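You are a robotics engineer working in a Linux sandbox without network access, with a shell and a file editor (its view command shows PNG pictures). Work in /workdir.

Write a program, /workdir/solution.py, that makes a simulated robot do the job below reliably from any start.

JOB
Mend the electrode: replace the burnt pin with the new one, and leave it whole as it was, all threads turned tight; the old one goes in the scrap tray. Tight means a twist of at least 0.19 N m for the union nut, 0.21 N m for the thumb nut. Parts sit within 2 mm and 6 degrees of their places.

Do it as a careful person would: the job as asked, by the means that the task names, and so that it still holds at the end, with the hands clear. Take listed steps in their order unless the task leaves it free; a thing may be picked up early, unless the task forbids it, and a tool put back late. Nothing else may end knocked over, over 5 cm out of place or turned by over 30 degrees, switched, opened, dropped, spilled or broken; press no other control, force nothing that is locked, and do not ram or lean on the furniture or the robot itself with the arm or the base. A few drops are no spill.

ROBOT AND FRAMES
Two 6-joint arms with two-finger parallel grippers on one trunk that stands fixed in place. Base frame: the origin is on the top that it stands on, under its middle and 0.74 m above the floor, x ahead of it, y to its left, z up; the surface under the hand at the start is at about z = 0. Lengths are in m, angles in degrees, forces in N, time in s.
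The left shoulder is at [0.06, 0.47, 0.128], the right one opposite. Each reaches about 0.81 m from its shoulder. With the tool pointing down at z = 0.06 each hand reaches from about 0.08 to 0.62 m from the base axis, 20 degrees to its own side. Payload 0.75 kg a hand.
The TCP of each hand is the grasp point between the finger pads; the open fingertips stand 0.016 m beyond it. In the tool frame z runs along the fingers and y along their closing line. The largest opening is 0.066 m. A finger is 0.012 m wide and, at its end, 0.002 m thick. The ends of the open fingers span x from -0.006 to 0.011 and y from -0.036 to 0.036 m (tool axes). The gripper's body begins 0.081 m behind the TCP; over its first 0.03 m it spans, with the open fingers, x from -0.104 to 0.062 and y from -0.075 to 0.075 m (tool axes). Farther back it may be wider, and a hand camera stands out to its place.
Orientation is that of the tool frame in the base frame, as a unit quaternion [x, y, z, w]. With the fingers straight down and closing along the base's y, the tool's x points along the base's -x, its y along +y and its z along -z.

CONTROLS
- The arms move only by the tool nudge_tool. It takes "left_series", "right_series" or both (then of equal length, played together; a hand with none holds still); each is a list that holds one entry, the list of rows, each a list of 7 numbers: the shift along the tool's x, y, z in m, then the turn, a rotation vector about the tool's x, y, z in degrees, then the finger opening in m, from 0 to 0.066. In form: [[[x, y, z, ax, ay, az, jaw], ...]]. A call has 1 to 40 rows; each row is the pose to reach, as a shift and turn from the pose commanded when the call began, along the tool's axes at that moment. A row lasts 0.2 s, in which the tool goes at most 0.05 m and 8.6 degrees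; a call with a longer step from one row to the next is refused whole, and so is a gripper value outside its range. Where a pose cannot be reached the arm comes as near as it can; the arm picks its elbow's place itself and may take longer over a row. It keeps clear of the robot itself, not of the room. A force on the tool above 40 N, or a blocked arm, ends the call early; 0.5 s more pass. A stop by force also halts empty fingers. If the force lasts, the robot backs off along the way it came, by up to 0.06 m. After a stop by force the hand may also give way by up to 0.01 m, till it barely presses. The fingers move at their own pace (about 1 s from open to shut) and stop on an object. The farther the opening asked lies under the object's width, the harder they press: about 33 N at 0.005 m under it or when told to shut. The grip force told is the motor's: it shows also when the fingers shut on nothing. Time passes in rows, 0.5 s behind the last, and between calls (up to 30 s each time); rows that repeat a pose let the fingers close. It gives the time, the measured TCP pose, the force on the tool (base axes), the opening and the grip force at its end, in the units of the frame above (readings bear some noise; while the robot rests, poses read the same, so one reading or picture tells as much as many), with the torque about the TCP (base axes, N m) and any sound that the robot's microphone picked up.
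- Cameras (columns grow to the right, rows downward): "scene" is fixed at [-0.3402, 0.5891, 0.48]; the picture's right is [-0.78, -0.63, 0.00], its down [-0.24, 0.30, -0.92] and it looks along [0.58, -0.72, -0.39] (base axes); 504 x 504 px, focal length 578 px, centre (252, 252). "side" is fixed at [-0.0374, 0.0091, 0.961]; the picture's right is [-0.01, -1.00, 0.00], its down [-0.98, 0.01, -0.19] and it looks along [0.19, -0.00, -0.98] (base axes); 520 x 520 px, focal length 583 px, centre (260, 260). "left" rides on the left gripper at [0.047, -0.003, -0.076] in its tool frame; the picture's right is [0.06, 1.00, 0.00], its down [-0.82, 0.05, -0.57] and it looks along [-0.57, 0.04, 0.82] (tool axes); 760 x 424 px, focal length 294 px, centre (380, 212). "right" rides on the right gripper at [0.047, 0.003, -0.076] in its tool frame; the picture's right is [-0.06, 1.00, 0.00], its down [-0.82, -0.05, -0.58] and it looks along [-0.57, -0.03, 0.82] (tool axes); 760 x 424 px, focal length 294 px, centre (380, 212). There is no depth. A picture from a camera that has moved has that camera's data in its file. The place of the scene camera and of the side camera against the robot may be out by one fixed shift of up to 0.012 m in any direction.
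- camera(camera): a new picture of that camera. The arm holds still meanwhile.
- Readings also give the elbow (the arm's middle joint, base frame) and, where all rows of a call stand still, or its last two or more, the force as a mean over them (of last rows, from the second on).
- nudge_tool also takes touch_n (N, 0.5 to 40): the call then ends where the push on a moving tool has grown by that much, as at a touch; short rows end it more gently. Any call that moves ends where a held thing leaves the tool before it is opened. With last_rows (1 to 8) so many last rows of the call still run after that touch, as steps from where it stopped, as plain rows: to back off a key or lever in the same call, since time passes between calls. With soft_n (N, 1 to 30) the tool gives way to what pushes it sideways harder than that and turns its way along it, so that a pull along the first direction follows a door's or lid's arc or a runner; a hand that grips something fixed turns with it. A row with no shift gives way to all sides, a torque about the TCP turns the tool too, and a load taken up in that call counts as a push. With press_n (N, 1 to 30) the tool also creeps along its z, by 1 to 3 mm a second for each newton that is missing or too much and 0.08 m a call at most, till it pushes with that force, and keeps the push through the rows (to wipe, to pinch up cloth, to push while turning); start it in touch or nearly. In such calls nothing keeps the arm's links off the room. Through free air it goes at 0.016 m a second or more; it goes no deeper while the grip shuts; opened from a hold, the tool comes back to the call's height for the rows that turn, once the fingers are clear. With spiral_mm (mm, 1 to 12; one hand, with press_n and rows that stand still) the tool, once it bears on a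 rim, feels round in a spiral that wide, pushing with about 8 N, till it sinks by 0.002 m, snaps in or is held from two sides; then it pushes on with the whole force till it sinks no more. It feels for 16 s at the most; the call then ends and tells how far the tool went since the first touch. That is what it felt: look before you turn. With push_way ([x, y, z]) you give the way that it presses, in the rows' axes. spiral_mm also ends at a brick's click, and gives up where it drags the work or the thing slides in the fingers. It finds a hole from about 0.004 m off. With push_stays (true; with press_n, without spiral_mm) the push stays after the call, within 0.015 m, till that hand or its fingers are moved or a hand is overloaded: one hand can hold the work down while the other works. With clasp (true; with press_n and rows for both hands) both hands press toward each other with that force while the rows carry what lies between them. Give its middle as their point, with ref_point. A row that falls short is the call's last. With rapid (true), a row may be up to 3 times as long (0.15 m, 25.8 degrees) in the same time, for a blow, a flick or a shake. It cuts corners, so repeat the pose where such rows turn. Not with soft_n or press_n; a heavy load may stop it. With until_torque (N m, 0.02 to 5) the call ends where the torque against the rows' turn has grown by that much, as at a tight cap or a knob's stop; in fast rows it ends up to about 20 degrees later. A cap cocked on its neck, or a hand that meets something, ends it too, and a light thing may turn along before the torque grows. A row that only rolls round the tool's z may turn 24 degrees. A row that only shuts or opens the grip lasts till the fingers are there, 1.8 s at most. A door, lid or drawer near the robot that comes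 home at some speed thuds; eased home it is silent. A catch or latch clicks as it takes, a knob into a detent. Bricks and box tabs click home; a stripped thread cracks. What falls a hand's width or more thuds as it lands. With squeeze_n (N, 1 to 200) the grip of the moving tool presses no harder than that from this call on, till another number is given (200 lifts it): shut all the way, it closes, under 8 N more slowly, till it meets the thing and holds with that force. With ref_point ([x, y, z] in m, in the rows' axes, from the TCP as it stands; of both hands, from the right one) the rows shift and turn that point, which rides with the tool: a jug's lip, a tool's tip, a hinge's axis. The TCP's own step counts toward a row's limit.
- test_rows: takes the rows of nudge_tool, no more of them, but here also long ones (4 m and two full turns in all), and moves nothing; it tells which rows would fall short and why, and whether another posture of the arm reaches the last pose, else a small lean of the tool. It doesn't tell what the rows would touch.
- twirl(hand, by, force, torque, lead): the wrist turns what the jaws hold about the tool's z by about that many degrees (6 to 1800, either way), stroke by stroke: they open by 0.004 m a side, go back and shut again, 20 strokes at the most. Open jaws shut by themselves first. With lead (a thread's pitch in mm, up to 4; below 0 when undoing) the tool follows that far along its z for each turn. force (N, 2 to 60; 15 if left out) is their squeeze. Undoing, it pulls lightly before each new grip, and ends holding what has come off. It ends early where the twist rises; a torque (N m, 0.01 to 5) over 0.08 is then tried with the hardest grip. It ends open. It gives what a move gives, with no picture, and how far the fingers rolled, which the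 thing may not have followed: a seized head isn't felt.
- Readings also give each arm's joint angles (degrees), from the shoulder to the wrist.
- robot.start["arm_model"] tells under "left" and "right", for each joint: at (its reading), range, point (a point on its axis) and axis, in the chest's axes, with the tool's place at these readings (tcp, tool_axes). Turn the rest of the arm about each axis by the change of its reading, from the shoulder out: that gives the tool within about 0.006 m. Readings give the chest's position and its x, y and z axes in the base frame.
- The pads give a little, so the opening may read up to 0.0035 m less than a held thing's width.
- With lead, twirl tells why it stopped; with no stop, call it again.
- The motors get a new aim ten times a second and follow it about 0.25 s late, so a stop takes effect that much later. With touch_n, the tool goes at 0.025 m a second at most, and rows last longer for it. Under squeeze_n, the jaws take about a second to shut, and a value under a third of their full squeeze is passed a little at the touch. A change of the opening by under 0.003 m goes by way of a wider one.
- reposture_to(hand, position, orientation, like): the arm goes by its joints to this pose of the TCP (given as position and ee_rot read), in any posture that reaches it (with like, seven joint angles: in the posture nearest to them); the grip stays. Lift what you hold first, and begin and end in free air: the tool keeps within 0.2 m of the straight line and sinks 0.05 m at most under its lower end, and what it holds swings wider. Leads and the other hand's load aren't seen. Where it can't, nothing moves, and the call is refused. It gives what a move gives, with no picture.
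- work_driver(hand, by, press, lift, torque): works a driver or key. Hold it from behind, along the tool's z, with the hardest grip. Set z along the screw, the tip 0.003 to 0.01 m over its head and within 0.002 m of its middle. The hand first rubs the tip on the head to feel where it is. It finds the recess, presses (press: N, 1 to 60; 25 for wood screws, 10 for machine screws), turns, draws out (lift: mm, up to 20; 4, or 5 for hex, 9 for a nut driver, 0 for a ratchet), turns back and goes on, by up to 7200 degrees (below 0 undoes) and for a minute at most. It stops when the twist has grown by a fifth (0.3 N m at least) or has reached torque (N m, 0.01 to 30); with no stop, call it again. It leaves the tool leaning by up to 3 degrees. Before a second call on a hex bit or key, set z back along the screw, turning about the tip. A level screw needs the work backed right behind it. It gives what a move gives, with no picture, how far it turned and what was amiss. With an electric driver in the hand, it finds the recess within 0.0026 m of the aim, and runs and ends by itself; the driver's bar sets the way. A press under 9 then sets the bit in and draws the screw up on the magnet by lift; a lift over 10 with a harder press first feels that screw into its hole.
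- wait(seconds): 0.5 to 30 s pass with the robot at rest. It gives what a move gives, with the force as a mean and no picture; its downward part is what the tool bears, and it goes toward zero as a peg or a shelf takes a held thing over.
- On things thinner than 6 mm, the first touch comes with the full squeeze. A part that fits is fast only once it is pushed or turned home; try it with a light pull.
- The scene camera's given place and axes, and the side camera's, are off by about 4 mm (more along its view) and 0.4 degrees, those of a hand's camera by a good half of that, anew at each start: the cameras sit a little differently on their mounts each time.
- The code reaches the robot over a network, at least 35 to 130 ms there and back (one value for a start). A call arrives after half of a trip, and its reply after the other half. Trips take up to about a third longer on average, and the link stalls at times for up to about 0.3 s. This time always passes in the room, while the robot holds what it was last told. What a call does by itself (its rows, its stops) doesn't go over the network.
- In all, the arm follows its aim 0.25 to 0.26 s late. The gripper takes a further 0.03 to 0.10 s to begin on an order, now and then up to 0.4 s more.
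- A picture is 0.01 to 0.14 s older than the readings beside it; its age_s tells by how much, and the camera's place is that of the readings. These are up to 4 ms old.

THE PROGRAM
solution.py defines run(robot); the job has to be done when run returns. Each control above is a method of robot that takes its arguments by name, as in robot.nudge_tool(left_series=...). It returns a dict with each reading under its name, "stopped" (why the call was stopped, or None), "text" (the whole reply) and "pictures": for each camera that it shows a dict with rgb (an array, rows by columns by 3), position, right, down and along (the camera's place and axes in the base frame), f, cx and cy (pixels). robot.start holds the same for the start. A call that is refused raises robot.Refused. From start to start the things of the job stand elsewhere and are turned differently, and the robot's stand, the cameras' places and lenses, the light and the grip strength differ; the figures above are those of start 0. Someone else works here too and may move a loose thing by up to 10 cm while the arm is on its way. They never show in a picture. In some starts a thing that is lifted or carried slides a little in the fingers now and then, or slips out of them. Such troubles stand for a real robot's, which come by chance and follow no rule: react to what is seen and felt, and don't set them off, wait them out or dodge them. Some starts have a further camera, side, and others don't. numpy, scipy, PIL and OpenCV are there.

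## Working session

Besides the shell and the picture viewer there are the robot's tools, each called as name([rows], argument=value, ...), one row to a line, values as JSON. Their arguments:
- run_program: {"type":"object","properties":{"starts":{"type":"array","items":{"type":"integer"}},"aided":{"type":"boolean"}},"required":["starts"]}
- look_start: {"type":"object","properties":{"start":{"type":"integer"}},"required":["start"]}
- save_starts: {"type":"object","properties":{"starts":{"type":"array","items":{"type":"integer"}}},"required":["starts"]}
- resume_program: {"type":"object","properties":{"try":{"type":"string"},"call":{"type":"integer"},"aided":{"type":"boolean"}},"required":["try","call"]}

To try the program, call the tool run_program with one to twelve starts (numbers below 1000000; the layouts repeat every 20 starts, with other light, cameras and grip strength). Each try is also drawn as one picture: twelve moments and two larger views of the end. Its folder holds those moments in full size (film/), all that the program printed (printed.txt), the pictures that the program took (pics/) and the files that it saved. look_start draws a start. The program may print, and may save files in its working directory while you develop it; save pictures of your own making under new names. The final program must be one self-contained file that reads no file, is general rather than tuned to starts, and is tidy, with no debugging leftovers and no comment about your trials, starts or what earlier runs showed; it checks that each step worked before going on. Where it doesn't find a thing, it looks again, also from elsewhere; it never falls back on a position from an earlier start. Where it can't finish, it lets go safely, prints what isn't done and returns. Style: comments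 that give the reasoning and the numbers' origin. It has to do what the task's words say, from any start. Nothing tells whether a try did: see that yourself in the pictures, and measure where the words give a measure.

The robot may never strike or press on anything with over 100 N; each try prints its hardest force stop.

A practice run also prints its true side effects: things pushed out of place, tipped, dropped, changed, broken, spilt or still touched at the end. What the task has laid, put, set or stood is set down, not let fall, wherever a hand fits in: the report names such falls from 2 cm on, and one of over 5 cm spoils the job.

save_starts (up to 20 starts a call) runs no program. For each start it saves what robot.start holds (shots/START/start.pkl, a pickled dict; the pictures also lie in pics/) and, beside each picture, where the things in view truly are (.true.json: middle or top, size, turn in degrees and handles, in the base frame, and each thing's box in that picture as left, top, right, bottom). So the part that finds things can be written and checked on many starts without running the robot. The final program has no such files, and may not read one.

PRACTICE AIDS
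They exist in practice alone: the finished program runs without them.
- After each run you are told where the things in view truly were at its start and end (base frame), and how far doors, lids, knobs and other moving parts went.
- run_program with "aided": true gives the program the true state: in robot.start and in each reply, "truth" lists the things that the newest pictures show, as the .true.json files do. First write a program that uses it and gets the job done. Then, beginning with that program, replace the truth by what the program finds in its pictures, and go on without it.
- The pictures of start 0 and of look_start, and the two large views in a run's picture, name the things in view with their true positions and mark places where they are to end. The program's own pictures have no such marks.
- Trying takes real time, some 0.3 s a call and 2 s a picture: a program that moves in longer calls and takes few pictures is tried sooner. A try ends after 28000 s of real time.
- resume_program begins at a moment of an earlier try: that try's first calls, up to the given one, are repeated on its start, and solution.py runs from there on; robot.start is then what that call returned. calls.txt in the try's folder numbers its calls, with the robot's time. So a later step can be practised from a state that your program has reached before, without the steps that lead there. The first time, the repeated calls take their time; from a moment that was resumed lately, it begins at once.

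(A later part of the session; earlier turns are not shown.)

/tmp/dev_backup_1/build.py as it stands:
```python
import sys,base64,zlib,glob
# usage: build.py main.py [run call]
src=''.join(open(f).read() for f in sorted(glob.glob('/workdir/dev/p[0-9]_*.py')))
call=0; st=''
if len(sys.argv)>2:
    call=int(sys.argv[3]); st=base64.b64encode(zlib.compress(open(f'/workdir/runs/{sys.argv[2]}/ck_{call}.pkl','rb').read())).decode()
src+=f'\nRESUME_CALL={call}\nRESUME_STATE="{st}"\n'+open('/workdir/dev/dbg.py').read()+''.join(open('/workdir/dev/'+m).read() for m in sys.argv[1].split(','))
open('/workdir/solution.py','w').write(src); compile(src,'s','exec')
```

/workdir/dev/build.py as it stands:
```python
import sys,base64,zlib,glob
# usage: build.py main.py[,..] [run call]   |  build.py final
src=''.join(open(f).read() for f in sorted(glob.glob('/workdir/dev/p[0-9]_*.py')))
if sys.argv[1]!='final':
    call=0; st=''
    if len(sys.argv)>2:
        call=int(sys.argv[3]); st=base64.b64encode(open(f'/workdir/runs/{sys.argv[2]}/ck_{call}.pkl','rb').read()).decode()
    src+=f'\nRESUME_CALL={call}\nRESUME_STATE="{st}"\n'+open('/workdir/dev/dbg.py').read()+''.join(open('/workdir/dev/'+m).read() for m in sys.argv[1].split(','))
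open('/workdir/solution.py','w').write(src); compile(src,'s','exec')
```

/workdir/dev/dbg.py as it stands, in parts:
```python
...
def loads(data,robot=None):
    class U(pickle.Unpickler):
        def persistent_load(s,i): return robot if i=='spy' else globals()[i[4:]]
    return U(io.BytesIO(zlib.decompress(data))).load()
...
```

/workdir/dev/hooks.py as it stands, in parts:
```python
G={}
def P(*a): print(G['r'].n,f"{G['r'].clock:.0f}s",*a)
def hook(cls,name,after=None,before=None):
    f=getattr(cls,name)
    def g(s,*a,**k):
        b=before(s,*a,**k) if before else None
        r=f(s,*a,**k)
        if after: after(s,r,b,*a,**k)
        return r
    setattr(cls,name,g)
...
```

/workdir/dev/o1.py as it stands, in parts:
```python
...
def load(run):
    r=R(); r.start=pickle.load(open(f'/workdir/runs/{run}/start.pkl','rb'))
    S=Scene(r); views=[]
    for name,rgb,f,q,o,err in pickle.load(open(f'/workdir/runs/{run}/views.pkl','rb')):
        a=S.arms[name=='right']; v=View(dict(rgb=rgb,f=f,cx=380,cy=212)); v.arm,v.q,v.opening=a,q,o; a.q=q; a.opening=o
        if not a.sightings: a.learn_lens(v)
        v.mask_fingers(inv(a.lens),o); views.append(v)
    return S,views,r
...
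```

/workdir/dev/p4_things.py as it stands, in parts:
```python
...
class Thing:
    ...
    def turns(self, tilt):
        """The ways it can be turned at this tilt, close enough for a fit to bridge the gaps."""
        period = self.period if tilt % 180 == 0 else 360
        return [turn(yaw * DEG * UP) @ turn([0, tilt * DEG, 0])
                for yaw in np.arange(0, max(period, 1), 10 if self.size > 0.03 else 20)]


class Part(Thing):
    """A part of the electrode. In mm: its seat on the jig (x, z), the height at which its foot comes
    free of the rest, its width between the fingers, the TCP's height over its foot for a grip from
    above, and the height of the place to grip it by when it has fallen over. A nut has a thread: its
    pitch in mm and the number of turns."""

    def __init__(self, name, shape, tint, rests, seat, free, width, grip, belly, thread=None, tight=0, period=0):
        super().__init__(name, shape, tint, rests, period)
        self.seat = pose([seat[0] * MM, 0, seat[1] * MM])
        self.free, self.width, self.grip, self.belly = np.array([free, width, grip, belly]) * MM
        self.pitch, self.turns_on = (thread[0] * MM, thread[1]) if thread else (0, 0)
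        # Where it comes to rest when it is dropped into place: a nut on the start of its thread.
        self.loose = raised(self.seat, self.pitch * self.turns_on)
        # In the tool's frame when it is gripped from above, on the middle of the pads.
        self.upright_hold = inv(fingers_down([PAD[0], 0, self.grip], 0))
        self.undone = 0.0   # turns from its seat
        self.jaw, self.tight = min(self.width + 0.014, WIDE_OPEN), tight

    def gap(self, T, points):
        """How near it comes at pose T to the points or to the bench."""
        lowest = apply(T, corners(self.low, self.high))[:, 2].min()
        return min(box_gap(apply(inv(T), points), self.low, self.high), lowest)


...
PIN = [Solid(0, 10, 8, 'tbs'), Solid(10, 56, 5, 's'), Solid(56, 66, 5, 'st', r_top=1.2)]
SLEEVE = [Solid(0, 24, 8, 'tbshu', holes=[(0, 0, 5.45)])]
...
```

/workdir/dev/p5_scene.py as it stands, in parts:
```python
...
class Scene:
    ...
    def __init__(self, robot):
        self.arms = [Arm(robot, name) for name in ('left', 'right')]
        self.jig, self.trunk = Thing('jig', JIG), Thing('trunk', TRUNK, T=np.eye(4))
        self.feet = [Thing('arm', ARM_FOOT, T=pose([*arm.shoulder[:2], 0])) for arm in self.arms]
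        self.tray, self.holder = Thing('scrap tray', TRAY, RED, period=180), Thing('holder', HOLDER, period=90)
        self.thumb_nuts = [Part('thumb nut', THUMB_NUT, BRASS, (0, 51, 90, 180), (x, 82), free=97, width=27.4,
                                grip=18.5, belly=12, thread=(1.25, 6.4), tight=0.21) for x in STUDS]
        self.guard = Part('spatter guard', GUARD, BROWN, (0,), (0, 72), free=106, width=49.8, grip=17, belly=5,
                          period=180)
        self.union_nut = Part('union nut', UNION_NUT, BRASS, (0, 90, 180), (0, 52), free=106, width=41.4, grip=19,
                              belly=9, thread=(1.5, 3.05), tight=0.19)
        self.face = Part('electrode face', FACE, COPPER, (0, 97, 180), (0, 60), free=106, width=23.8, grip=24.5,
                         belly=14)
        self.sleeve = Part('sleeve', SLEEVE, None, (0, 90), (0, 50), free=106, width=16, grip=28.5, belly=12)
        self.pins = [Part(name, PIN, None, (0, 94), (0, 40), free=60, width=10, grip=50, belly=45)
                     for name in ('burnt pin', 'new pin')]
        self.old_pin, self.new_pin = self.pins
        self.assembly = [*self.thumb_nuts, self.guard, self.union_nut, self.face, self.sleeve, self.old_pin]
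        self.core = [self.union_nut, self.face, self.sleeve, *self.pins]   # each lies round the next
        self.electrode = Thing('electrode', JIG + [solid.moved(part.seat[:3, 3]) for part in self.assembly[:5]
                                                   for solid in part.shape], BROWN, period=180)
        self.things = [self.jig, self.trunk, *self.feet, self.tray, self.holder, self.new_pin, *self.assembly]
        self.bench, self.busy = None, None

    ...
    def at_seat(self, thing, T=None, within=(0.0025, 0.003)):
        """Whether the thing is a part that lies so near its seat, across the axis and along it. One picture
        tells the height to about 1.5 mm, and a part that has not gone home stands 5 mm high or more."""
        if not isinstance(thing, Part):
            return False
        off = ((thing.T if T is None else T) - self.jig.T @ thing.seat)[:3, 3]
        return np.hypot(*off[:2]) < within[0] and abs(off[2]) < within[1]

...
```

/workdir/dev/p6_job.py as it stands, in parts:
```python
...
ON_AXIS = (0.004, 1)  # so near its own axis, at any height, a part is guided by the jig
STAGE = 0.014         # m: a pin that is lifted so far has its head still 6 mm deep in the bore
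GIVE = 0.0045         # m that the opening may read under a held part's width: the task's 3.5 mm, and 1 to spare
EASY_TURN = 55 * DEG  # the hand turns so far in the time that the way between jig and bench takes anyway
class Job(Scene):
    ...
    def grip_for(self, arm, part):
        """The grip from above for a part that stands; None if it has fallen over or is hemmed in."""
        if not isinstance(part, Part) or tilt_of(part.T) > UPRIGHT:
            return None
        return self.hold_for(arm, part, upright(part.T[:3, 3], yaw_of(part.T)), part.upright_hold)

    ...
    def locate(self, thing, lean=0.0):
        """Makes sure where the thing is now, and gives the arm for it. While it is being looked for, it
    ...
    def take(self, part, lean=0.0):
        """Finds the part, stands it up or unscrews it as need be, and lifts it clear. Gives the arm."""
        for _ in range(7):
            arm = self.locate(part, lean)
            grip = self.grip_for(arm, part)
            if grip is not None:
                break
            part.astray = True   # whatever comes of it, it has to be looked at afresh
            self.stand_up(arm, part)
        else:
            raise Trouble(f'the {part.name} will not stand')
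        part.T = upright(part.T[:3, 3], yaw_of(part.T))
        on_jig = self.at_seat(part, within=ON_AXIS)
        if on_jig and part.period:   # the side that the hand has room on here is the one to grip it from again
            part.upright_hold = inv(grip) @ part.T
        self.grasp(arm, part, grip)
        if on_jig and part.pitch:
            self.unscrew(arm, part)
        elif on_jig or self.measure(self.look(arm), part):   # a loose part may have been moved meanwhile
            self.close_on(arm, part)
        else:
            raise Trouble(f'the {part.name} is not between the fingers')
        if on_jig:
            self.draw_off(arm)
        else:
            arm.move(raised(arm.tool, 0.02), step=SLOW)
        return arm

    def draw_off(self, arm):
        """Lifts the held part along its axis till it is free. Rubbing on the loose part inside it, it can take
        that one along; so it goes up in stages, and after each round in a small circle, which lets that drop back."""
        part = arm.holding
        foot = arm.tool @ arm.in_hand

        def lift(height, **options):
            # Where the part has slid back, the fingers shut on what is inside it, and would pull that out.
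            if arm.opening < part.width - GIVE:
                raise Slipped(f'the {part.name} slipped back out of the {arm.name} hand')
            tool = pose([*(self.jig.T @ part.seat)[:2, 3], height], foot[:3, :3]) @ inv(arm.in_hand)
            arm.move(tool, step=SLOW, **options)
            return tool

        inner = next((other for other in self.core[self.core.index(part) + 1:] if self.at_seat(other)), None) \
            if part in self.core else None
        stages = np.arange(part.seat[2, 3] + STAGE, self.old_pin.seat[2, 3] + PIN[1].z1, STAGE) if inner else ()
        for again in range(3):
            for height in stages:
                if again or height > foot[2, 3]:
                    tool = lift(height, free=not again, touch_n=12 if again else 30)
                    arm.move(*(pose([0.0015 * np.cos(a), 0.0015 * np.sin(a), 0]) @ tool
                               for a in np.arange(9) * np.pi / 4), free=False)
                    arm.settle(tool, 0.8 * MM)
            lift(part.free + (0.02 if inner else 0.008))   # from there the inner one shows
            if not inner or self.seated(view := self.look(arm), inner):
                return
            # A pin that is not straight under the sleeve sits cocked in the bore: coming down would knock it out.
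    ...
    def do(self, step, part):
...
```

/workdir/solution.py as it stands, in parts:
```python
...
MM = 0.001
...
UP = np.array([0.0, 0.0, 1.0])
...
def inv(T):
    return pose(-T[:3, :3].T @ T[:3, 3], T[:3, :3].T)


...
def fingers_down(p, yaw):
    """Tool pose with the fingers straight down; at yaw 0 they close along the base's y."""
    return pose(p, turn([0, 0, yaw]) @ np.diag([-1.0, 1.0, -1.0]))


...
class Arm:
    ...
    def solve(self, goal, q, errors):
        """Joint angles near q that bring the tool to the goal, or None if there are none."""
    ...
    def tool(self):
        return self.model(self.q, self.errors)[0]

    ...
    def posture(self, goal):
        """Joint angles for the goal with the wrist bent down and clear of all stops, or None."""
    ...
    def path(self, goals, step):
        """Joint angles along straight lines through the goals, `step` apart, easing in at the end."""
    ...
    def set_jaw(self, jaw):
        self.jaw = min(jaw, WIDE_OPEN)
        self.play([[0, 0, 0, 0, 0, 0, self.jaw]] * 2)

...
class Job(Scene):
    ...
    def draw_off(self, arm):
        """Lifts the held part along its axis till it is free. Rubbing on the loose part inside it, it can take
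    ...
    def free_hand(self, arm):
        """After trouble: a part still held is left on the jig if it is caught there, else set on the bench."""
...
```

```bash
cd /workdir && grep -h -A3 "===== 6 lay_aside sleeve" runs/0[34]*/dev.txt | grep -o "measure True.*" | sed 's/tilt [0-9.]* err/err/; s/true tilt.*moved/moved/' | cut -c1-120 | head -20
python3 - <<'E'
def sub(f,a,b):
    s=open(f).read(); assert s.count(a)==1,(f,a,s.count(a)); open(f,'w').write(s.replace(a,b))
f='dev/p6_job.py'
sub(f,"STAGE = 0.014         # m: a pin that is lifted so far has its head still 6 mm deep in the bore\n","")
sub(f,"""        stages = np.arange(part.seat[2, 3] + STAGE, self.old_pin.seat[2, 3] + PIN[1].z1, STAGE) if inner else ()
""","")
sub(f,"""            for height in stages:
                if again or height > foot[2, 3]:""","""            for height in part.seat[2, 3] + part.stops:
                if inner and (again or height > foot[2, 3]):""")
sub(f,'''so it goes up in stages, and after each round in a small circle, which lets that drop back."""''','''so at stops on the way it is moved round in a small circle, which lets that drop back."""''')
sub(f,"""            arm = self.locate(part, lean)
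            grip = self.grip_for(arm, part)
""","""            arm = self.locate(part, lean)
            if part is self.sleeve and self.at_seat(part):   # the bore centres it better than its few edges tell
                part.T = self.jig.T @ part.seat
            grip = self.grip_for(arm, part)
""")
f='dev/p4_things.py'
sub(f,'''from
    above, and the height of the place to grip it by when it has fallen over. A nut has a thread: its
    pitch in mm and the number of turns."""''','''from
    above, the height of the place to grip it by when it has fallen over, and the lifts at which the
    loose part inside it, if taken along, can drop back. A nut has a thread: its pitch in mm and the
    number of turns."""''')
sub(f,'''belly, thread=None, tight=0, period=0):''','''belly, stops=(), thread=None, tight=0,
                 period=0):''')
sub(f,"self.free, self.width, self.grip, self.belly = np.array([free, width, grip, belly]) * MM\n","self.free, self.width, self.grip, self.belly = np.array([free, width, grip, belly]) * MM\n        self.stops = np.array(stops) * MM\n")
f='dev/p5_scene.py'
sub(f,"belly=9, thread","belly=9, stops=[29], thread")
sub(f,"belly=14)","belly=14, stops=[20])")
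sub(f,"""        self.sleeve = Part('sleeve', SLEEVE, None, (0, 90), (0, 50), free=106, width=16, grip=28.5, belly=12)""",
"""        # In 14 mm the pin's head can't leave the 20 mm deep bore. At the last stop, the end of the pin's shank, one
        # that has come out all the same stands on the bore's mouth, and the sleeve still leads it.
        self.sleeve = Part('sleeve', SLEEVE, None, (0, 90), (0, 50), free=106, width=16, grip=28.5, belly=12,
                           stops=[14, 28, 42, 46])""")
E
cat > dev/t_slip.py <<'E'
# dev: the face slides out at the stop, and the fingers shut on the pin
def sl(s,r,b,*a,**k):
    if s.holding is G['job'].face and not G.get('did'):
        G['did']=1; s.set_jaw(0.032); s.set_jaw(0); P('FORCED, opening',s.opening)
hook(Arm,'settle',sl)
def main(robot,job,first):
    for k in (5,6):
        name,part=job.plan[k]; P('=====',k,name,part.name); job.do(getattr(job,name),part)
    P('DONE')
E
python3 dev/build.py final && cp solution.py dev/final_v6.txt && awk 'length>120' solution.py; python3 dev/build.py hooks.py,t_slip.py 043_start213 162
```

```text
measure True 0.82 73 sleeve at [99.9  0.  62.2] err [-0.1  0.   0.2] moved [-0.1  0.1  0.2]
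measure True 0.82 70 sleeve at [149.4  -0.4  62.6] err [-0.6 -0.4  0.6] moved [-0.6 -0.4  0.6]
measure True 0.83 73 sleeve at [149.7   0.5  61.9] err [-0.3  0.5 -0.1] moved [-0.3  0.5 -0.1]
measure True 0.81 80 sleeve at [148.9  -0.1  62.8] err [-1.1 -0.1  0.8] moved [-1.1  0.   0.8]
measure True 0.85 79 sleeve at [149.7  -0.   62.3] err [-0.3 -0.   0.3] moved [-0.3 -0.   0.3]
measure True 0.79 69 sleeve at [99.8 -0.2 61.9] err [-0.2 -0.2 -0.1] moved [-0.2 -0.2 -0.1]
measure True 0.78 73 sleeve at [149.6   0.1  62.3] err [-0.4  0.1  0.3] moved [-0.4  0.1  0.3]
measure True 0.78 62 sleeve at [100.1  -0.7  62.2] err [0.1 0.3 0.2] moved [ 0.1 -0.7  0.2]
measure True 0.86 71 sleeve at [149.6   0.1  62.3] err [-0.4  0.1  0.3] moved [-0.4  0.1  0.3]
measure True 0.71 78 sleeve at [152.   -0.2  63.1] err [ 2.  -0.2  1.1] moved [1.9 0.  1.1]
measure True 0.86 71 sleeve at [149.7   0.2  62.3] err [-0.3  0.2  0.3] moved [-0.3  0.2  0.3]
measure True 0.77 67 sleeve at [100.   -0.3  62. ] err [-0.  -0.3  0. ] moved [-0.  -0.3  0. ]
measure True 0.81 63 sleeve at [149.8   0.   62.4] err [-0.2  0.   0.4] moved [-0.2  0.   0.4]
measure True 0.85 67 sleeve at [149.7  -0.5  62.6] err [-0.3 -0.5  0.6] moved [-0.3 -0.4  0.6]
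measure True 0.85 80 sleeve at [149.9   0.1  62. ] err [-0.1  0.1 -0. ] moved [-0.1  0.1 -0. ]
```

resume_program(try="043_start213", call=162, aided=true)

```text
start 213: the program ran to its end; ended at 422 s after 7 calls; force stops 0; side effects: nutel head is still touched; picture: runs/048_start213/film.png
truly, at the start (base frame, m): new pin middle [0.21, -0.19, 0.037], turned -90.0 degrees; copper electrode face middle [0.15, 0.0, 0.074], turned -90.0 degrees; spatter guard middle [0.15, 0.0, 0.077], turned -90.0 degrees; union nut middle [0.15, 0.0, 0.061], turned -90.0 degrees; thumb nut middle [0.15, 0.058, 0.091], turned -90.0 degrees; thumb nut middle [0.15, -0.058, 0.091], turned -90.0 degrees; burnt pin middle [0.15, 0.0, 0.073], turned -90.0 degrees; scrap tray top [0.21, 0.26, 0.004], turned -87.0 degrees; leaflet middle [0.358, -0.111, 0.133], turned -97.0 degrees; scrap tray middle [0.21, 0.26, 0.014], turned -87.0 degrees
truly, at the end (base frame, m): new pin middle [0.21, -0.19, 0.037], turned -90.0 degrees; copper electrode face middle [0.15, -0.001, 0.074], turned -90.0 degrees; spatter guard middle [0.01, -0.168, 0.005], turned -90.0 degrees; union nut middle [0.139, -0.151, 0.009], turned 96.0 degrees; thumb nut middle [0.185, 0.139, 0.009], turned -137.0 degrees; thumb nut middle [0.078, -0.124, 0.009], turned -169.0 degrees; burnt pin middle [0.15, 0.0, 0.073], turned -90.0 degrees; scrap tray top [0.21, 0.26, 0.004], turned -87.0 degrees; leaflet middle [0.358, -0.111, 0.133], turned -97.0 degrees; scrap tray middle [0.21, 0.26, 0.014], turned -87.0 degrees
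0 retries; 0 searches; AttributeError: 'Part' object has no attribute 'stops' | real 42 cpu 2
```

```bash
cd /workdir && grep -v sight $(ls -d runs/* | tail -1)/dev.txt | cut -c1-200; cp dev/final_v6.txt solution.py
```

```text
162 0s ===== 5 lay_aside electrode face
164 412s measure True 0.82 183 electrode face at [150.    0.   73.8] tilt 0.5 err [-0.   0.  -0.2] true tilt 0 yaw -90.0 moved [ 0.1 -0.  -0.1]
169 422s closed right electrode face 23.2 yaw 0 lean 0 belly [ 3.8 -0.  10.2]
Traceback (most recent call last):
  File "solution.py", line 1961, in run
    main(robot,job,first)
    ~~~~^^^^^^^^^^^^^^^^^
  File "solution.py", line 1981, in main
    name,part=job.plan[k]; P('=====',k,name,part.name); job.do(getattr(job,name),part)
                                                        ~~~~~~^^^^^^^^^^^^^^^^^^^^^^^^
  File "solution.py", line 1818, in do
    return step(part)
  File "solution.py", line 1755, in lay_aside
    arm = self.take(part, -self.tray_side * 0.02)
  File "solution.py", line 1491, in take
    self.draw_off(arm)
    ~~~~~~~~~~~~~^^^^^
  File "solution.py", line 1513, in draw_off
    for height in part.seat[2, 3] + part.stops:
                                    ^^^^^^^^^^
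AttributeError: 'Part' object has no attribute 'stops'

real 42 cpu 2
```

```bash
cd /workdir && for d in runs/040_* runs/043_* runs/045_*; do echo $d $(stat -c %y $d/solution.py $d/calls.txt | cut -c12-19); done; cat > /tmp/k3.py <<'E'
import sys; sys.path.insert(0,'/workdir/dev')
from lib import *
class R: start=pickle.load(open(sorted(glob.glob('/workdir/shots/*/start.pkl'))[0],'rb'))
fresh=Job(R())
job,k,jig=loads(open('/workdir/runs/043_start213/ck_162.pkl','rb').read())
for a,b in zip(job.things,fresh.things):
    if isinstance(a,Part): a.stops=b.stops
arm=job.arms[1]
def move(*g,**k):
    arm.q=arm.solve(g[-1],arm.q,arm.errors); print('   move',len(g),round((arm.tool@arm.in_hand)[2,3]*1000),k); return True
arm.move=move; job.look=lambda arm:None; job.seated=lambda v,p:True
for part,slip in ((job.thumb_nuts[0],0),(job.union_nut,0),(job.face,0),(job.face,1),(job.sleeve,0)):
    print(part.name,part.stops); part.T=job.jig.T@part.seat
    arm.q=arm.posture(fingers_down(part.T[:3,3]+part.grip*UP,0)); arm.holding=part; arm.in_hand=inv(arm.tool)@part.T; arm.opening=part.width-0.0012
    def settle(*a,**k):
        if slip: arm.opening=0.0088
    arm.settle=settle
    try: job.draw_off(arm)
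    except Slipped as s:
        print('  ',s); arm.set_jaw=lambda j:print('   jaw',j); job.withdraw=lambda a:print('   withdraw'); job.free_hand(arm); print('   astray',part.astray,arm.holding)
E
timeout 60 python3 /tmp/k3.py; python3 dev/build.py final; cmp solution.py dev/final_v6.txt && echo final in place
```

```text
runs/040_start200 11:50:57 00:00:00
runs/040_start201 11:51:17 00:00:00
runs/040_start202 11:50:57 00:00:00
runs/040_start203 11:50:56 00:00:00
runs/040_start204 11:51:17 00:00:00
runs/040_start205 11:50:57 00:00:00
runs/043_start206 12:58:23 00:00:00
runs/043_start209 12:57:54 00:00:00
runs/043_start212 12:57:54 00:00:00
runs/043_start213 12:57:55 00:00:00
runs/043_start214 12:57:50 00:00:00
runs/043_start45 12:58:19 00:00:00
runs/045_start230 15:05:06 00:00:00
runs/045_start231 15:05:44 00:00:00
runs/045_start232 15:04:23 00:00:00
runs/045_start233 15:05:43 00:00:00
runs/045_start234 15:05:45 00:00:00
runs/045_start235 15:05:02 00:00:00
runs/045_start236 15:05:44 00:00:00
runs/045_start237 15:04:24 00:00:00
runs/045_start238 15:05:04 00:00:00
runs/045_start239 15:04:23 00:00:00
runs/045_start240 15:04:24 00:00:00
runs/045_start241 15:05:03 00:00:00
thumb nut []
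   move 1 105 {'step': 0.006}
union nut [0.]
   move 1 81 {'step': 0.006, 'free': True, 'touch_n': 30}
   move 9 81 {'free': False}
   move 1 126 {'step': 0.006}
electrode face [0.]
   move 1 80 {'step': 0.006, 'free': True, 'touch_n': 30}
   move 9 80 {'free': False}
   move 1 126 {'step': 0.006}
electrode face [0.]
   move 1 80 {'step': 0.006, 'free': True, 'touch_n': 30}
   move 9 80 {'free': False}
   the electrode face slipped back out of the right hand
   jaw 0.0378
   withdraw
   astray True None
sleeve [0. 0. 0. 0.]
   move 1 64 {'step': 0.006, 'free': True, 'touch_n': 30}
   move 9 64 {'free': False}
   move 1 78 {'step': 0.006, 'free': True, 'touch_n': 30}
   move 9 78 {'free': False}
   move 1 92 {'step': 0.006, 'free': True, 'touch_n': 30}
   move 9 92 {'free': False}
   move 1 96 {'step': 0.006, 'free': True, 'touch_n': 30}
   move 9 96 {'free': False}
   move 1 126 {'step': 0.006}
final in place
```

run_program(starts=[242,243,244,245,246,247,248,249,250,251])

```text
start 242: the program ran to its end; ended at 1106 s after 451 calls; force stops 0; side effects: none; picture: runs/049_start242/film.png
truly, at the start (base frame, m): new pin middle [0.21, -0.19, 0.037], turned -90.0 degrees; copper electrode face middle [0.15, 0.0, 0.074], turned -90.0 degrees; spatter guard middle [0.15, 0.0, 0.077], turned -90.0 degrees; union nut middle [0.15, 0.0, 0.061], turned -90.0 degrees; thumb nut middle [0.15, 0.058, 0.091], turned -90.0 degrees; thumb nut middle [0.15, -0.058, 0.091], turned -90.0 degrees; burnt pin middle [0.15, 0.0, 0.073], turned -90.0 degrees; scrap tray top [0.21, 0.26, 0.004], turned -87.0 degrees; leaflet middle [0.452, 0.028, 0.133], turned -92.0 degrees; scrap tray middle [0.21, 0.26, 0.014], turned -87.0 degrees
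truly, at the end (base frame, m): new pin middle [0.15, 0.0, 0.073], turned -91.0 degrees; copper electrode face middle [0.15, 0.001, 0.074], turned -90.0 degrees; spatter guard middle [0.15, 0.0, 0.077], turned -90.0 degrees; union nut middle [0.15, 0.0, 0.061], turned 81.0 degrees; thumb nut middle [0.15, 0.058, 0.091], turned 108.0 degrees; thumb nut middle [0.15, -0.058, 0.091], turned -59.0 degrees; burnt pin middle [0.21, 0.26, 0.037], turned -93.0 degrees; scrap tray top [0.21, 0.26, 0.004], turned -87.0 degrees; scrap tray middle [0.21, 0.26, 0.014], turned -87.0 degrees; leaflet middle [0.452, 0.028, 0.133], turned -92.0 degrees
the thumb nut slipped out of the right hand; trying again
The electrode is mended, and the burnt pin is in the scrap tray.

start 243: the program ran to its end; ended at 1068 s after 442 calls; force stops 0; side effects: none; picture: runs/049_start243/film.png
truly, at the start (base frame, m): new pin middle [0.21, -0.19, 0.037], turned -90.0 degrees; copper electrode face middle [0.15, 0.0, 0.074], turned -90.0 degrees; spatter guard middle [0.15, 0.0, 0.077], turned -90.0 degrees; union nut middle [0.15, 0.0, 0.061], turned -90.0 degrees; thumb nut middle [0.15, 0.058, 0.091], turned -90.0 degrees; thumb nut middle [0.15, -0.058, 0.091], turned -90.0 degrees; burnt pin middle [0.15, 0.0, 0.073], turned -90.0 degrees; scrap tray top [0.21, 0.26, 0.004], turned -87.0 degrees; leaflet middle [0.424, -0.037, 0.133], turned -103.0 degrees; scrap tray middle [0.21, 0.26, 0.014], turned -87.0 degrees
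truly, at the end (base frame, m): new pin middle [0.15, 0.0, 0.073], turned -89.0 degrees; copper electrode face middle [0.15, 0.0, 0.074], turned -88.0 degrees; spatter guard middle [0.15, 0.0, 0.077], turned -90.0 degrees; union nut middle [0.15, 0.0, 0.061], turned 30.0 degrees; thumb nut middle [0.15, 0.058, 0.091], turned 117.0 degrees; thumb nut middle [0.15, -0.058, 0.091], turned 175.0 degrees; burnt pin middle [0.209, 0.262, 0.037], turned -95.0 degrees; scrap tray top [0.21, 0.26, 0.004], turned -87.0 degrees; scrap tray middle [0.21, 0.26, 0.014], turned -87.0 degrees; leaflet middle [0.424, -0.037, 0.133], turned -103.0 degrees
The electrode is mended, and the burnt pin is in the scrap tray.

start 244: the program ran to its end; ended at 1081 s after 449 calls; force stops 0; side effects: none; picture: runs/049_start244/film.png
truly, at the start (base frame, m): new pin middle [0.21, -0.19, 0.037], turned -90.0 degrees; copper electrode face middle [0.15, 0.0, 0.074], turned -90.0 degrees; spatter guard middle [0.15, 0.0, 0.077], turned -90.0 degrees; union nut middle [0.15, 0.0, 0.061], turned -90.0 degrees; thumb nut middle [0.15, 0.058, 0.091], turned -90.0 degrees; thumb nut middle [0.15, -0.058, 0.091], turned -90.0 degrees; burnt pin middle [0.15, 0.0, 0.073], turned -90.0 degrees; scrap tray top [0.21, 0.26, 0.004], turned -87.0 degrees; leaflet middle [0.396, -0.038, 0.133], turned -91.0 degrees; scrap tray middle [0.21, 0.26, 0.014], turned -87.0 degrees
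truly, at the end (base frame, m): new pin middle [0.15, 0.0, 0.073], turned -91.0 degrees; copper electrode face middle [0.15, 0.0, 0.074], turned -93.0 degrees; spatter guard middle [0.15, 0.0, 0.077], turned -90.0 degrees; union nut middle [0.15, 0.0, 0.061], turned 68.0 degrees; thumb nut middle [0.15, 0.058, 0.091], turned -102.0 degrees; thumb nut middle [0.15, -0.058, 0.091], turned 117.0 degrees; burnt pin middle [0.207, 0.261, 0.037], turned -90.0 degrees; scrap tray top [0.21, 0.26, 0.004], turned -87.0 degrees; scrap tray middle [0.21, 0.26, 0.014], turned -87.0 degrees; leaflet middle [0.396, -0.038, 0.133], turned -91.0 degrees
The electrode is mended, and the burnt pin is in the scrap tray.

start 245: the program ran to its end; ended at 1432 s after 569 calls; force stops 0; side effects: none; picture: runs/049_start245/film.png
truly, at the start (base frame, m): new pin middle [0.09, 0.19, 0.037], turned 90.0 degrees; copper electrode face middle [0.15, 0.0, 0.074], turned 90.0 degrees; spatter guard middle [0.15, 0.0, 0.077], turned 90.0 degrees; union nut middle [0.15, 0.0, 0.061], turned 90.0 degrees; thumb nut middle [0.15, -0.058, 0.091], turned 90.0 degrees; thumb nut middle [0.15, 0.058, 0.091], turned 90.0 degrees; burnt pin middle [0.15, 0.0, 0.073], turned 90.0 degrees; scrap tray top [0.09, -0.26, 0.004], turned 93.0 degrees; scrap tray middle [0.09, -0.26, 0.014], turned 93.0 degrees
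truly, at the end (base frame, m): new pin middle [0.15, 0.0, 0.073], turned 91.0 degrees; copper electrode face middle [0.15, 0.0, 0.074], turned 90.0 degrees; spatter guard middle [0.15, 0.0, 0.077], turned 90.0 degrees; union nut middle [0.15, 0.0, 0.061], turned -115.0 degrees; thumb nut middle [0.248, -0.21, 0.014], turned -149.0 degrees; thumb nut middle [0.15, 0.058, 0.091], turned -6.0 degrees; burnt pin middle [0.089, -0.26, 0.037], turned 94.0 degrees; scrap tray top [0.09, -0.261, 0.004], turned 93.0 degrees; scrap tray middle [0.09, -0.261, 0.014], turned 93.0 degrees
the thumb nut slipped out of the right hand; trying again
the thumb nut is nowhere to be seen; trying again
the thumb nut is nowhere to be seen; trying again
the thumb nut is nowhere to be seen; trying again
the thumb nut is nowhere to be seen; trying again
Stopped: gave up on the thumb nut. Not done: install thumb nut, scrap burnt pin.

start 246: the program ran to its end; ended at 999 s after 426 calls; force stops 0; side effects: none; picture: runs/049_start246/film.png
truly, at the start (base frame, m): new pin middle [0.21, -0.19, 0.037], turned -90.0 degrees; copper electrode face middle [0.15, 0.0, 0.074], turned -90.0 degrees; spatter guard middle [0.15, 0.0, 0.077], turned -90.0 degrees; union nut middle [0.15, 0.0, 0.061], turned -90.0 degrees; thumb nut middle [0.15, 0.058, 0.091], turned -90.0 degrees; thumb nut middle [0.15, -0.058, 0.091], turned -90.0 degrees; burnt pin middle [0.15, 0.0, 0.073], turned -90.0 degrees; scrap tray top [0.21, 0.26, 0.004], turned -87.0 degrees; leaflet middle [0.464, -0.111, 0.133], turned -81.0 degrees; scrap tray middle [0.21, 0.26, 0.014], turned -87.0 degrees
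truly, at the end (base frame, m): new pin middle [0.15, 0.0, 0.073], turned -90.0 degrees; copper electrode face middle [0.15, 0.0, 0.074], turned -90.0 degrees; spatter guard middle [0.15, 0.0, 0.077], turned -90.0 degrees; union nut middle [0.15, 0.0, 0.061], turned 59.0 degrees; thumb nut middle [0.15, 0.058, 0.091], turned 173.0 degrees; thumb nut middle [0.15, -0.058, 0.091], turned 149.0 degrees; burnt pin middle [0.209, 0.261, 0.037], turned -90.0 degrees; scrap tray top [0.21, 0.26, 0.004], turned -87.0 degrees; scrap tray middle [0.21, 0.26, 0.014], turned -87.0 degrees; leaflet middle [0.464, -0.111, 0.133], turned -81.0 degrees
The electrode is mended, and the burnt pin is in the scrap tray.

start 247: the program ran to its end; ended at 1096 s after 450 calls; force stops 0; side effects: none; picture: runs/049_start247/film.png
truly, at the start (base frame, m): new pin middle [0.21, -0.19, 0.037], turned -90.0 degrees; copper electrode face middle [0.15, 0.0, 0.074], turned -90.0 degrees; spatter guard middle [0.15, 0.0, 0.077], turned -90.0 degrees; union nut middle [0.15, 0.0, 0.061], turned -90.0 degrees; thumb nut middle [0.15, 0.058, 0.091], turned -90.0 degrees; thumb nut middle [0.15, -0.058, 0.091], turned -90.0 degrees; burnt pin middle [0.15, 0.0, 0.073], turned -90.0 degrees; scrap tray top [0.21, 0.26, 0.004], turned -87.0 degrees; leaflet middle [0.388, -0.088, 0.133], turned -102.0 degrees; scrap tray middle [0.21, 0.26, 0.014], turned -87.0 degrees
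truly, at the end (base frame, m): new pin middle [0.15, 0.0, 0.073], turned -149.0 degrees; copper electrode face middle [0.15, 0.0, 0.074], turned -90.0 degrees; spatter guard middle [0.15, 0.0, 0.077], turned -90.0 degrees; union nut middle [0.15, 0.0, 0.061], turned 3.0 degrees; thumb nut middle [0.15, 0.058, 0.091], turned 167.0 degrees; thumb nut middle [0.15, -0.058, 0.091], turned 117.0 degrees; burnt pin middle [0.21, 0.26, 0.037], turned -95.0 degrees; scrap tray top [0.21, 0.26, 0.004], turned -87.0 degrees; scrap tray middle [0.21, 0.26, 0.014], turned -87.0 degrees; leaflet middle [0.388, -0.088, 0.133], turned -102.0 degrees
The electrode is mended, and the burnt pin is in the scrap tray.

start 248: the program ran to its end; ended at 1055 s after 438 calls; force stops 0; side effects: none; picture: runs/049_start248/film.png
truly, at the start (base frame, m): new pin middle [0.09, 0.19, 0.037], turned 90.0 degrees; copper electrode face middle [0.15, 0.0, 0.074], turned 90.0 degrees; spatter guard middle [0.15, 0.0, 0.077], turned 90.0 degrees; union nut middle [0.15, 0.0, 0.061], turned 90.0 degrees; thumb nut middle [0.15, -0.058, 0.091], turned 90.0 degrees; thumb nut middle [0.15, 0.058, 0.091], turned 90.0 degrees; burnt pin middle [0.15, 0.0, 0.073], turned 90.0 degrees; scrap tray top [0.09, -0.26, 0.004], turned 93.0 degrees; scrap tray middle [0.09, -0.26, 0.014], turned 93.0 degrees
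truly, at the end (base frame, m): new pin middle [0.15, 0.0, 0.073], turned 91.0 degrees; copper electrode face middle [0.15, 0.0, 0.074], turned 90.0 degrees; spatter guard middle [0.15, 0.0, 0.077], turned 90.0 degrees; union nut middle [0.15, 0.0, 0.061], turned -133.0 degrees; thumb nut middle [0.15, -0.058, 0.091], turned -9.0 degrees; thumb nut middle [0.15, 0.058, 0.091], turned -68.0 degrees; burnt pin middle [0.09, -0.262, 0.037], turned 91.0 degrees; scrap tray top [0.09, -0.26, 0.004], turned 93.0 degrees; scrap tray middle [0.09, -0.26, 0.014], turned 93.0 degrees
The electrode is mended, and the burnt pin is in the scrap tray.

start 249: the program ran to its end; ended at 1047 s after 449 calls; force stops 0; side effects: none; picture: runs/049_start249/film.png
truly, at the start (base frame, m): new pin middle [0.21, -0.19, 0.037], turned -90.0 degrees; copper electrode face middle [0.15, 0.0, 0.074], turned -90.0 degrees; spatter guard middle [0.15, 0.0, 0.077], turned -90.0 degrees; union nut middle [0.15, 0.0, 0.061], turned -90.0 degrees; thumb nut middle [0.15, 0.058, 0.091], turned -90.0 degrees; thumb nut middle [0.15, -0.058, 0.091], turned -90.0 degrees; burnt pin middle [0.15, 0.0, 0.073], turned -90.0 degrees; scrap tray top [0.21, 0.26, 0.004], turned -87.0 degrees; leaflet middle [0.455, -0.013, 0.133], turned -107.0 degrees; scrap tray middle [0.21, 0.26, 0.014], turned -87.0 degrees
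truly, at the end (base frame, m): new pin middle [0.15, 0.0, 0.073], turned -91.0 degrees; copper electrode face middle [0.15, 0.0, 0.074], turned -101.0 degrees; spatter guard middle [0.15, 0.0, 0.077], turned -90.0 degrees; union nut middle [0.15, 0.0, 0.061], turned 58.0 degrees; thumb nut middle [0.15, 0.058, 0.091], turned 173.0 degrees; thumb nut middle [0.15, -0.058, 0.091], turned 171.0 degrees; burnt pin middle [0.209, 0.263, 0.037], turned -88.0 degrees; scrap tray top [0.21, 0.26, 0.004], turned -87.0 degrees; scrap tray middle [0.21, 0.26, 0.014], turned -87.0 degrees; leaflet middle [0.455, -0.013, 0.133], turned -107.0 degrees
The electrode is mended, and the burnt pin is in the scrap tray.

start 250: the program ran to its end; ended at 1185 s after 497 calls; force stops 0; side effects: none; picture: runs/049_start250/film.png
truly, at the start (base frame, m): new pin middle [0.21, -0.19, 0.037], turned -90.0 degrees; copper electrode face middle [0.15, 0.0, 0.074], turned -90.0 degrees; spatter guard middle [0.15, 0.0, 0.077], turned -90.0 degrees; union nut middle [0.15, 0.0, 0.061], turned -90.0 degrees; thumb nut middle [0.15, 0.058, 0.091], turned -90.0 degrees; thumb nut middle [0.15, -0.058, 0.091], turned -90.0 degrees; burnt pin middle [0.15, 0.0, 0.073], turned -90.0 degrees; scrap tray top [0.21, 0.26, 0.004], turned -87.0 degrees; leaflet middle [0.43, -0.092, 0.133], turned -74.0 degrees; scrap tray middle [0.21, 0.26, 0.014], turned -87.0 degrees
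truly, at the end (base frame, m): new pin middle [0.15, 0.0, 0.073], turned -90.0 degrees; copper electrode face middle [0.15, 0.001, 0.074], turned -120.0 degrees; spatter guard middle [0.15, 0.0, 0.077], turned -90.0 degrees; union nut middle [0.15, 0.0, 0.061], turned 79.0 degrees; thumb nut middle [0.15, 0.058, 0.091], turned 171.0 degrees; thumb nut middle [0.15, -0.058, 0.091], turned 170.0 degrees; burnt pin middle [0.208, 0.26, 0.037], turned -92.0 degrees; scrap tray top [0.21, 0.26, 0.004], turned -87.0 degrees; scrap tray middle [0.21, 0.26, 0.014], turned -87.0 degrees; leaflet middle [0.43, -0.092, 0.133], turned -74.0 degrees
the spatter guard slipped out of the right hand; trying again
the spatter guard slipped out of the right hand; trying again
The electrode is mended, and the burnt pin is in the scrap tray.

start 251: the program ran to its end; ended at 1050 s after 453 calls; force stops 0; side effects: none; picture: runs/049_start251/film.png
truly, at the start (base frame, m): new pin middle [0.21, -0.19, 0.037], turned -90.0 degrees; copper electrode face middle [0.15, 0.0, 0.074], turned -90.0 degrees; spatter guard middle [0.15, 0.0, 0.077], turned -90.0 degrees; union nut middle [0.15, 0.0, 0.061], turned -90.0 degrees; thumb nut middle [0.15, 0.058, 0.091], turned -90.0 degrees; thumb nut middle [0.15, -0.058, 0.091], turned -90.0 degrees; burnt pin middle [0.15, 0.0, 0.073], turned -90.0 degrees; scrap tray top [0.21, 0.26, 0.004], turned -87.0 degrees; leaflet middle [0.42, 0.102, 0.133], turned -95.0 degrees; scrap tray middle [0.21, 0.26, 0.014], turned -87.0 degrees
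truly, at the end (base frame, m): new pin middle [0.15, 0.0, 0.073], turned -91.0 degrees; copper electrode face middle [0.15, 0.0, 0.074], turned -91.0 degrees; spatter guard middle [0.15, 0.0, 0.077], turned -90.0 degrees; union nut middle [0.15, 0.0, 0.061], turned 55.0 degrees; thumb nut middle [0.15, 0.058, 0.091], turned 178.0 degrees; thumb nut middle [0.15, -0.058, 0.091], turned 174.0 degrees; burnt pin middle [0.208, 0.26, 0.037], turned -95.0 degrees; scrap tray top [0.21, 0.26, 0.004], turned -87.0 degrees; scrap tray middle [0.21, 0.26, 0.014], turned -87.0 degrees; leaflet middle [0.42, 0.102, 0.133], turned -95.0 degrees
The electrode is mended, and the burnt pin is in the scrap tray.
```

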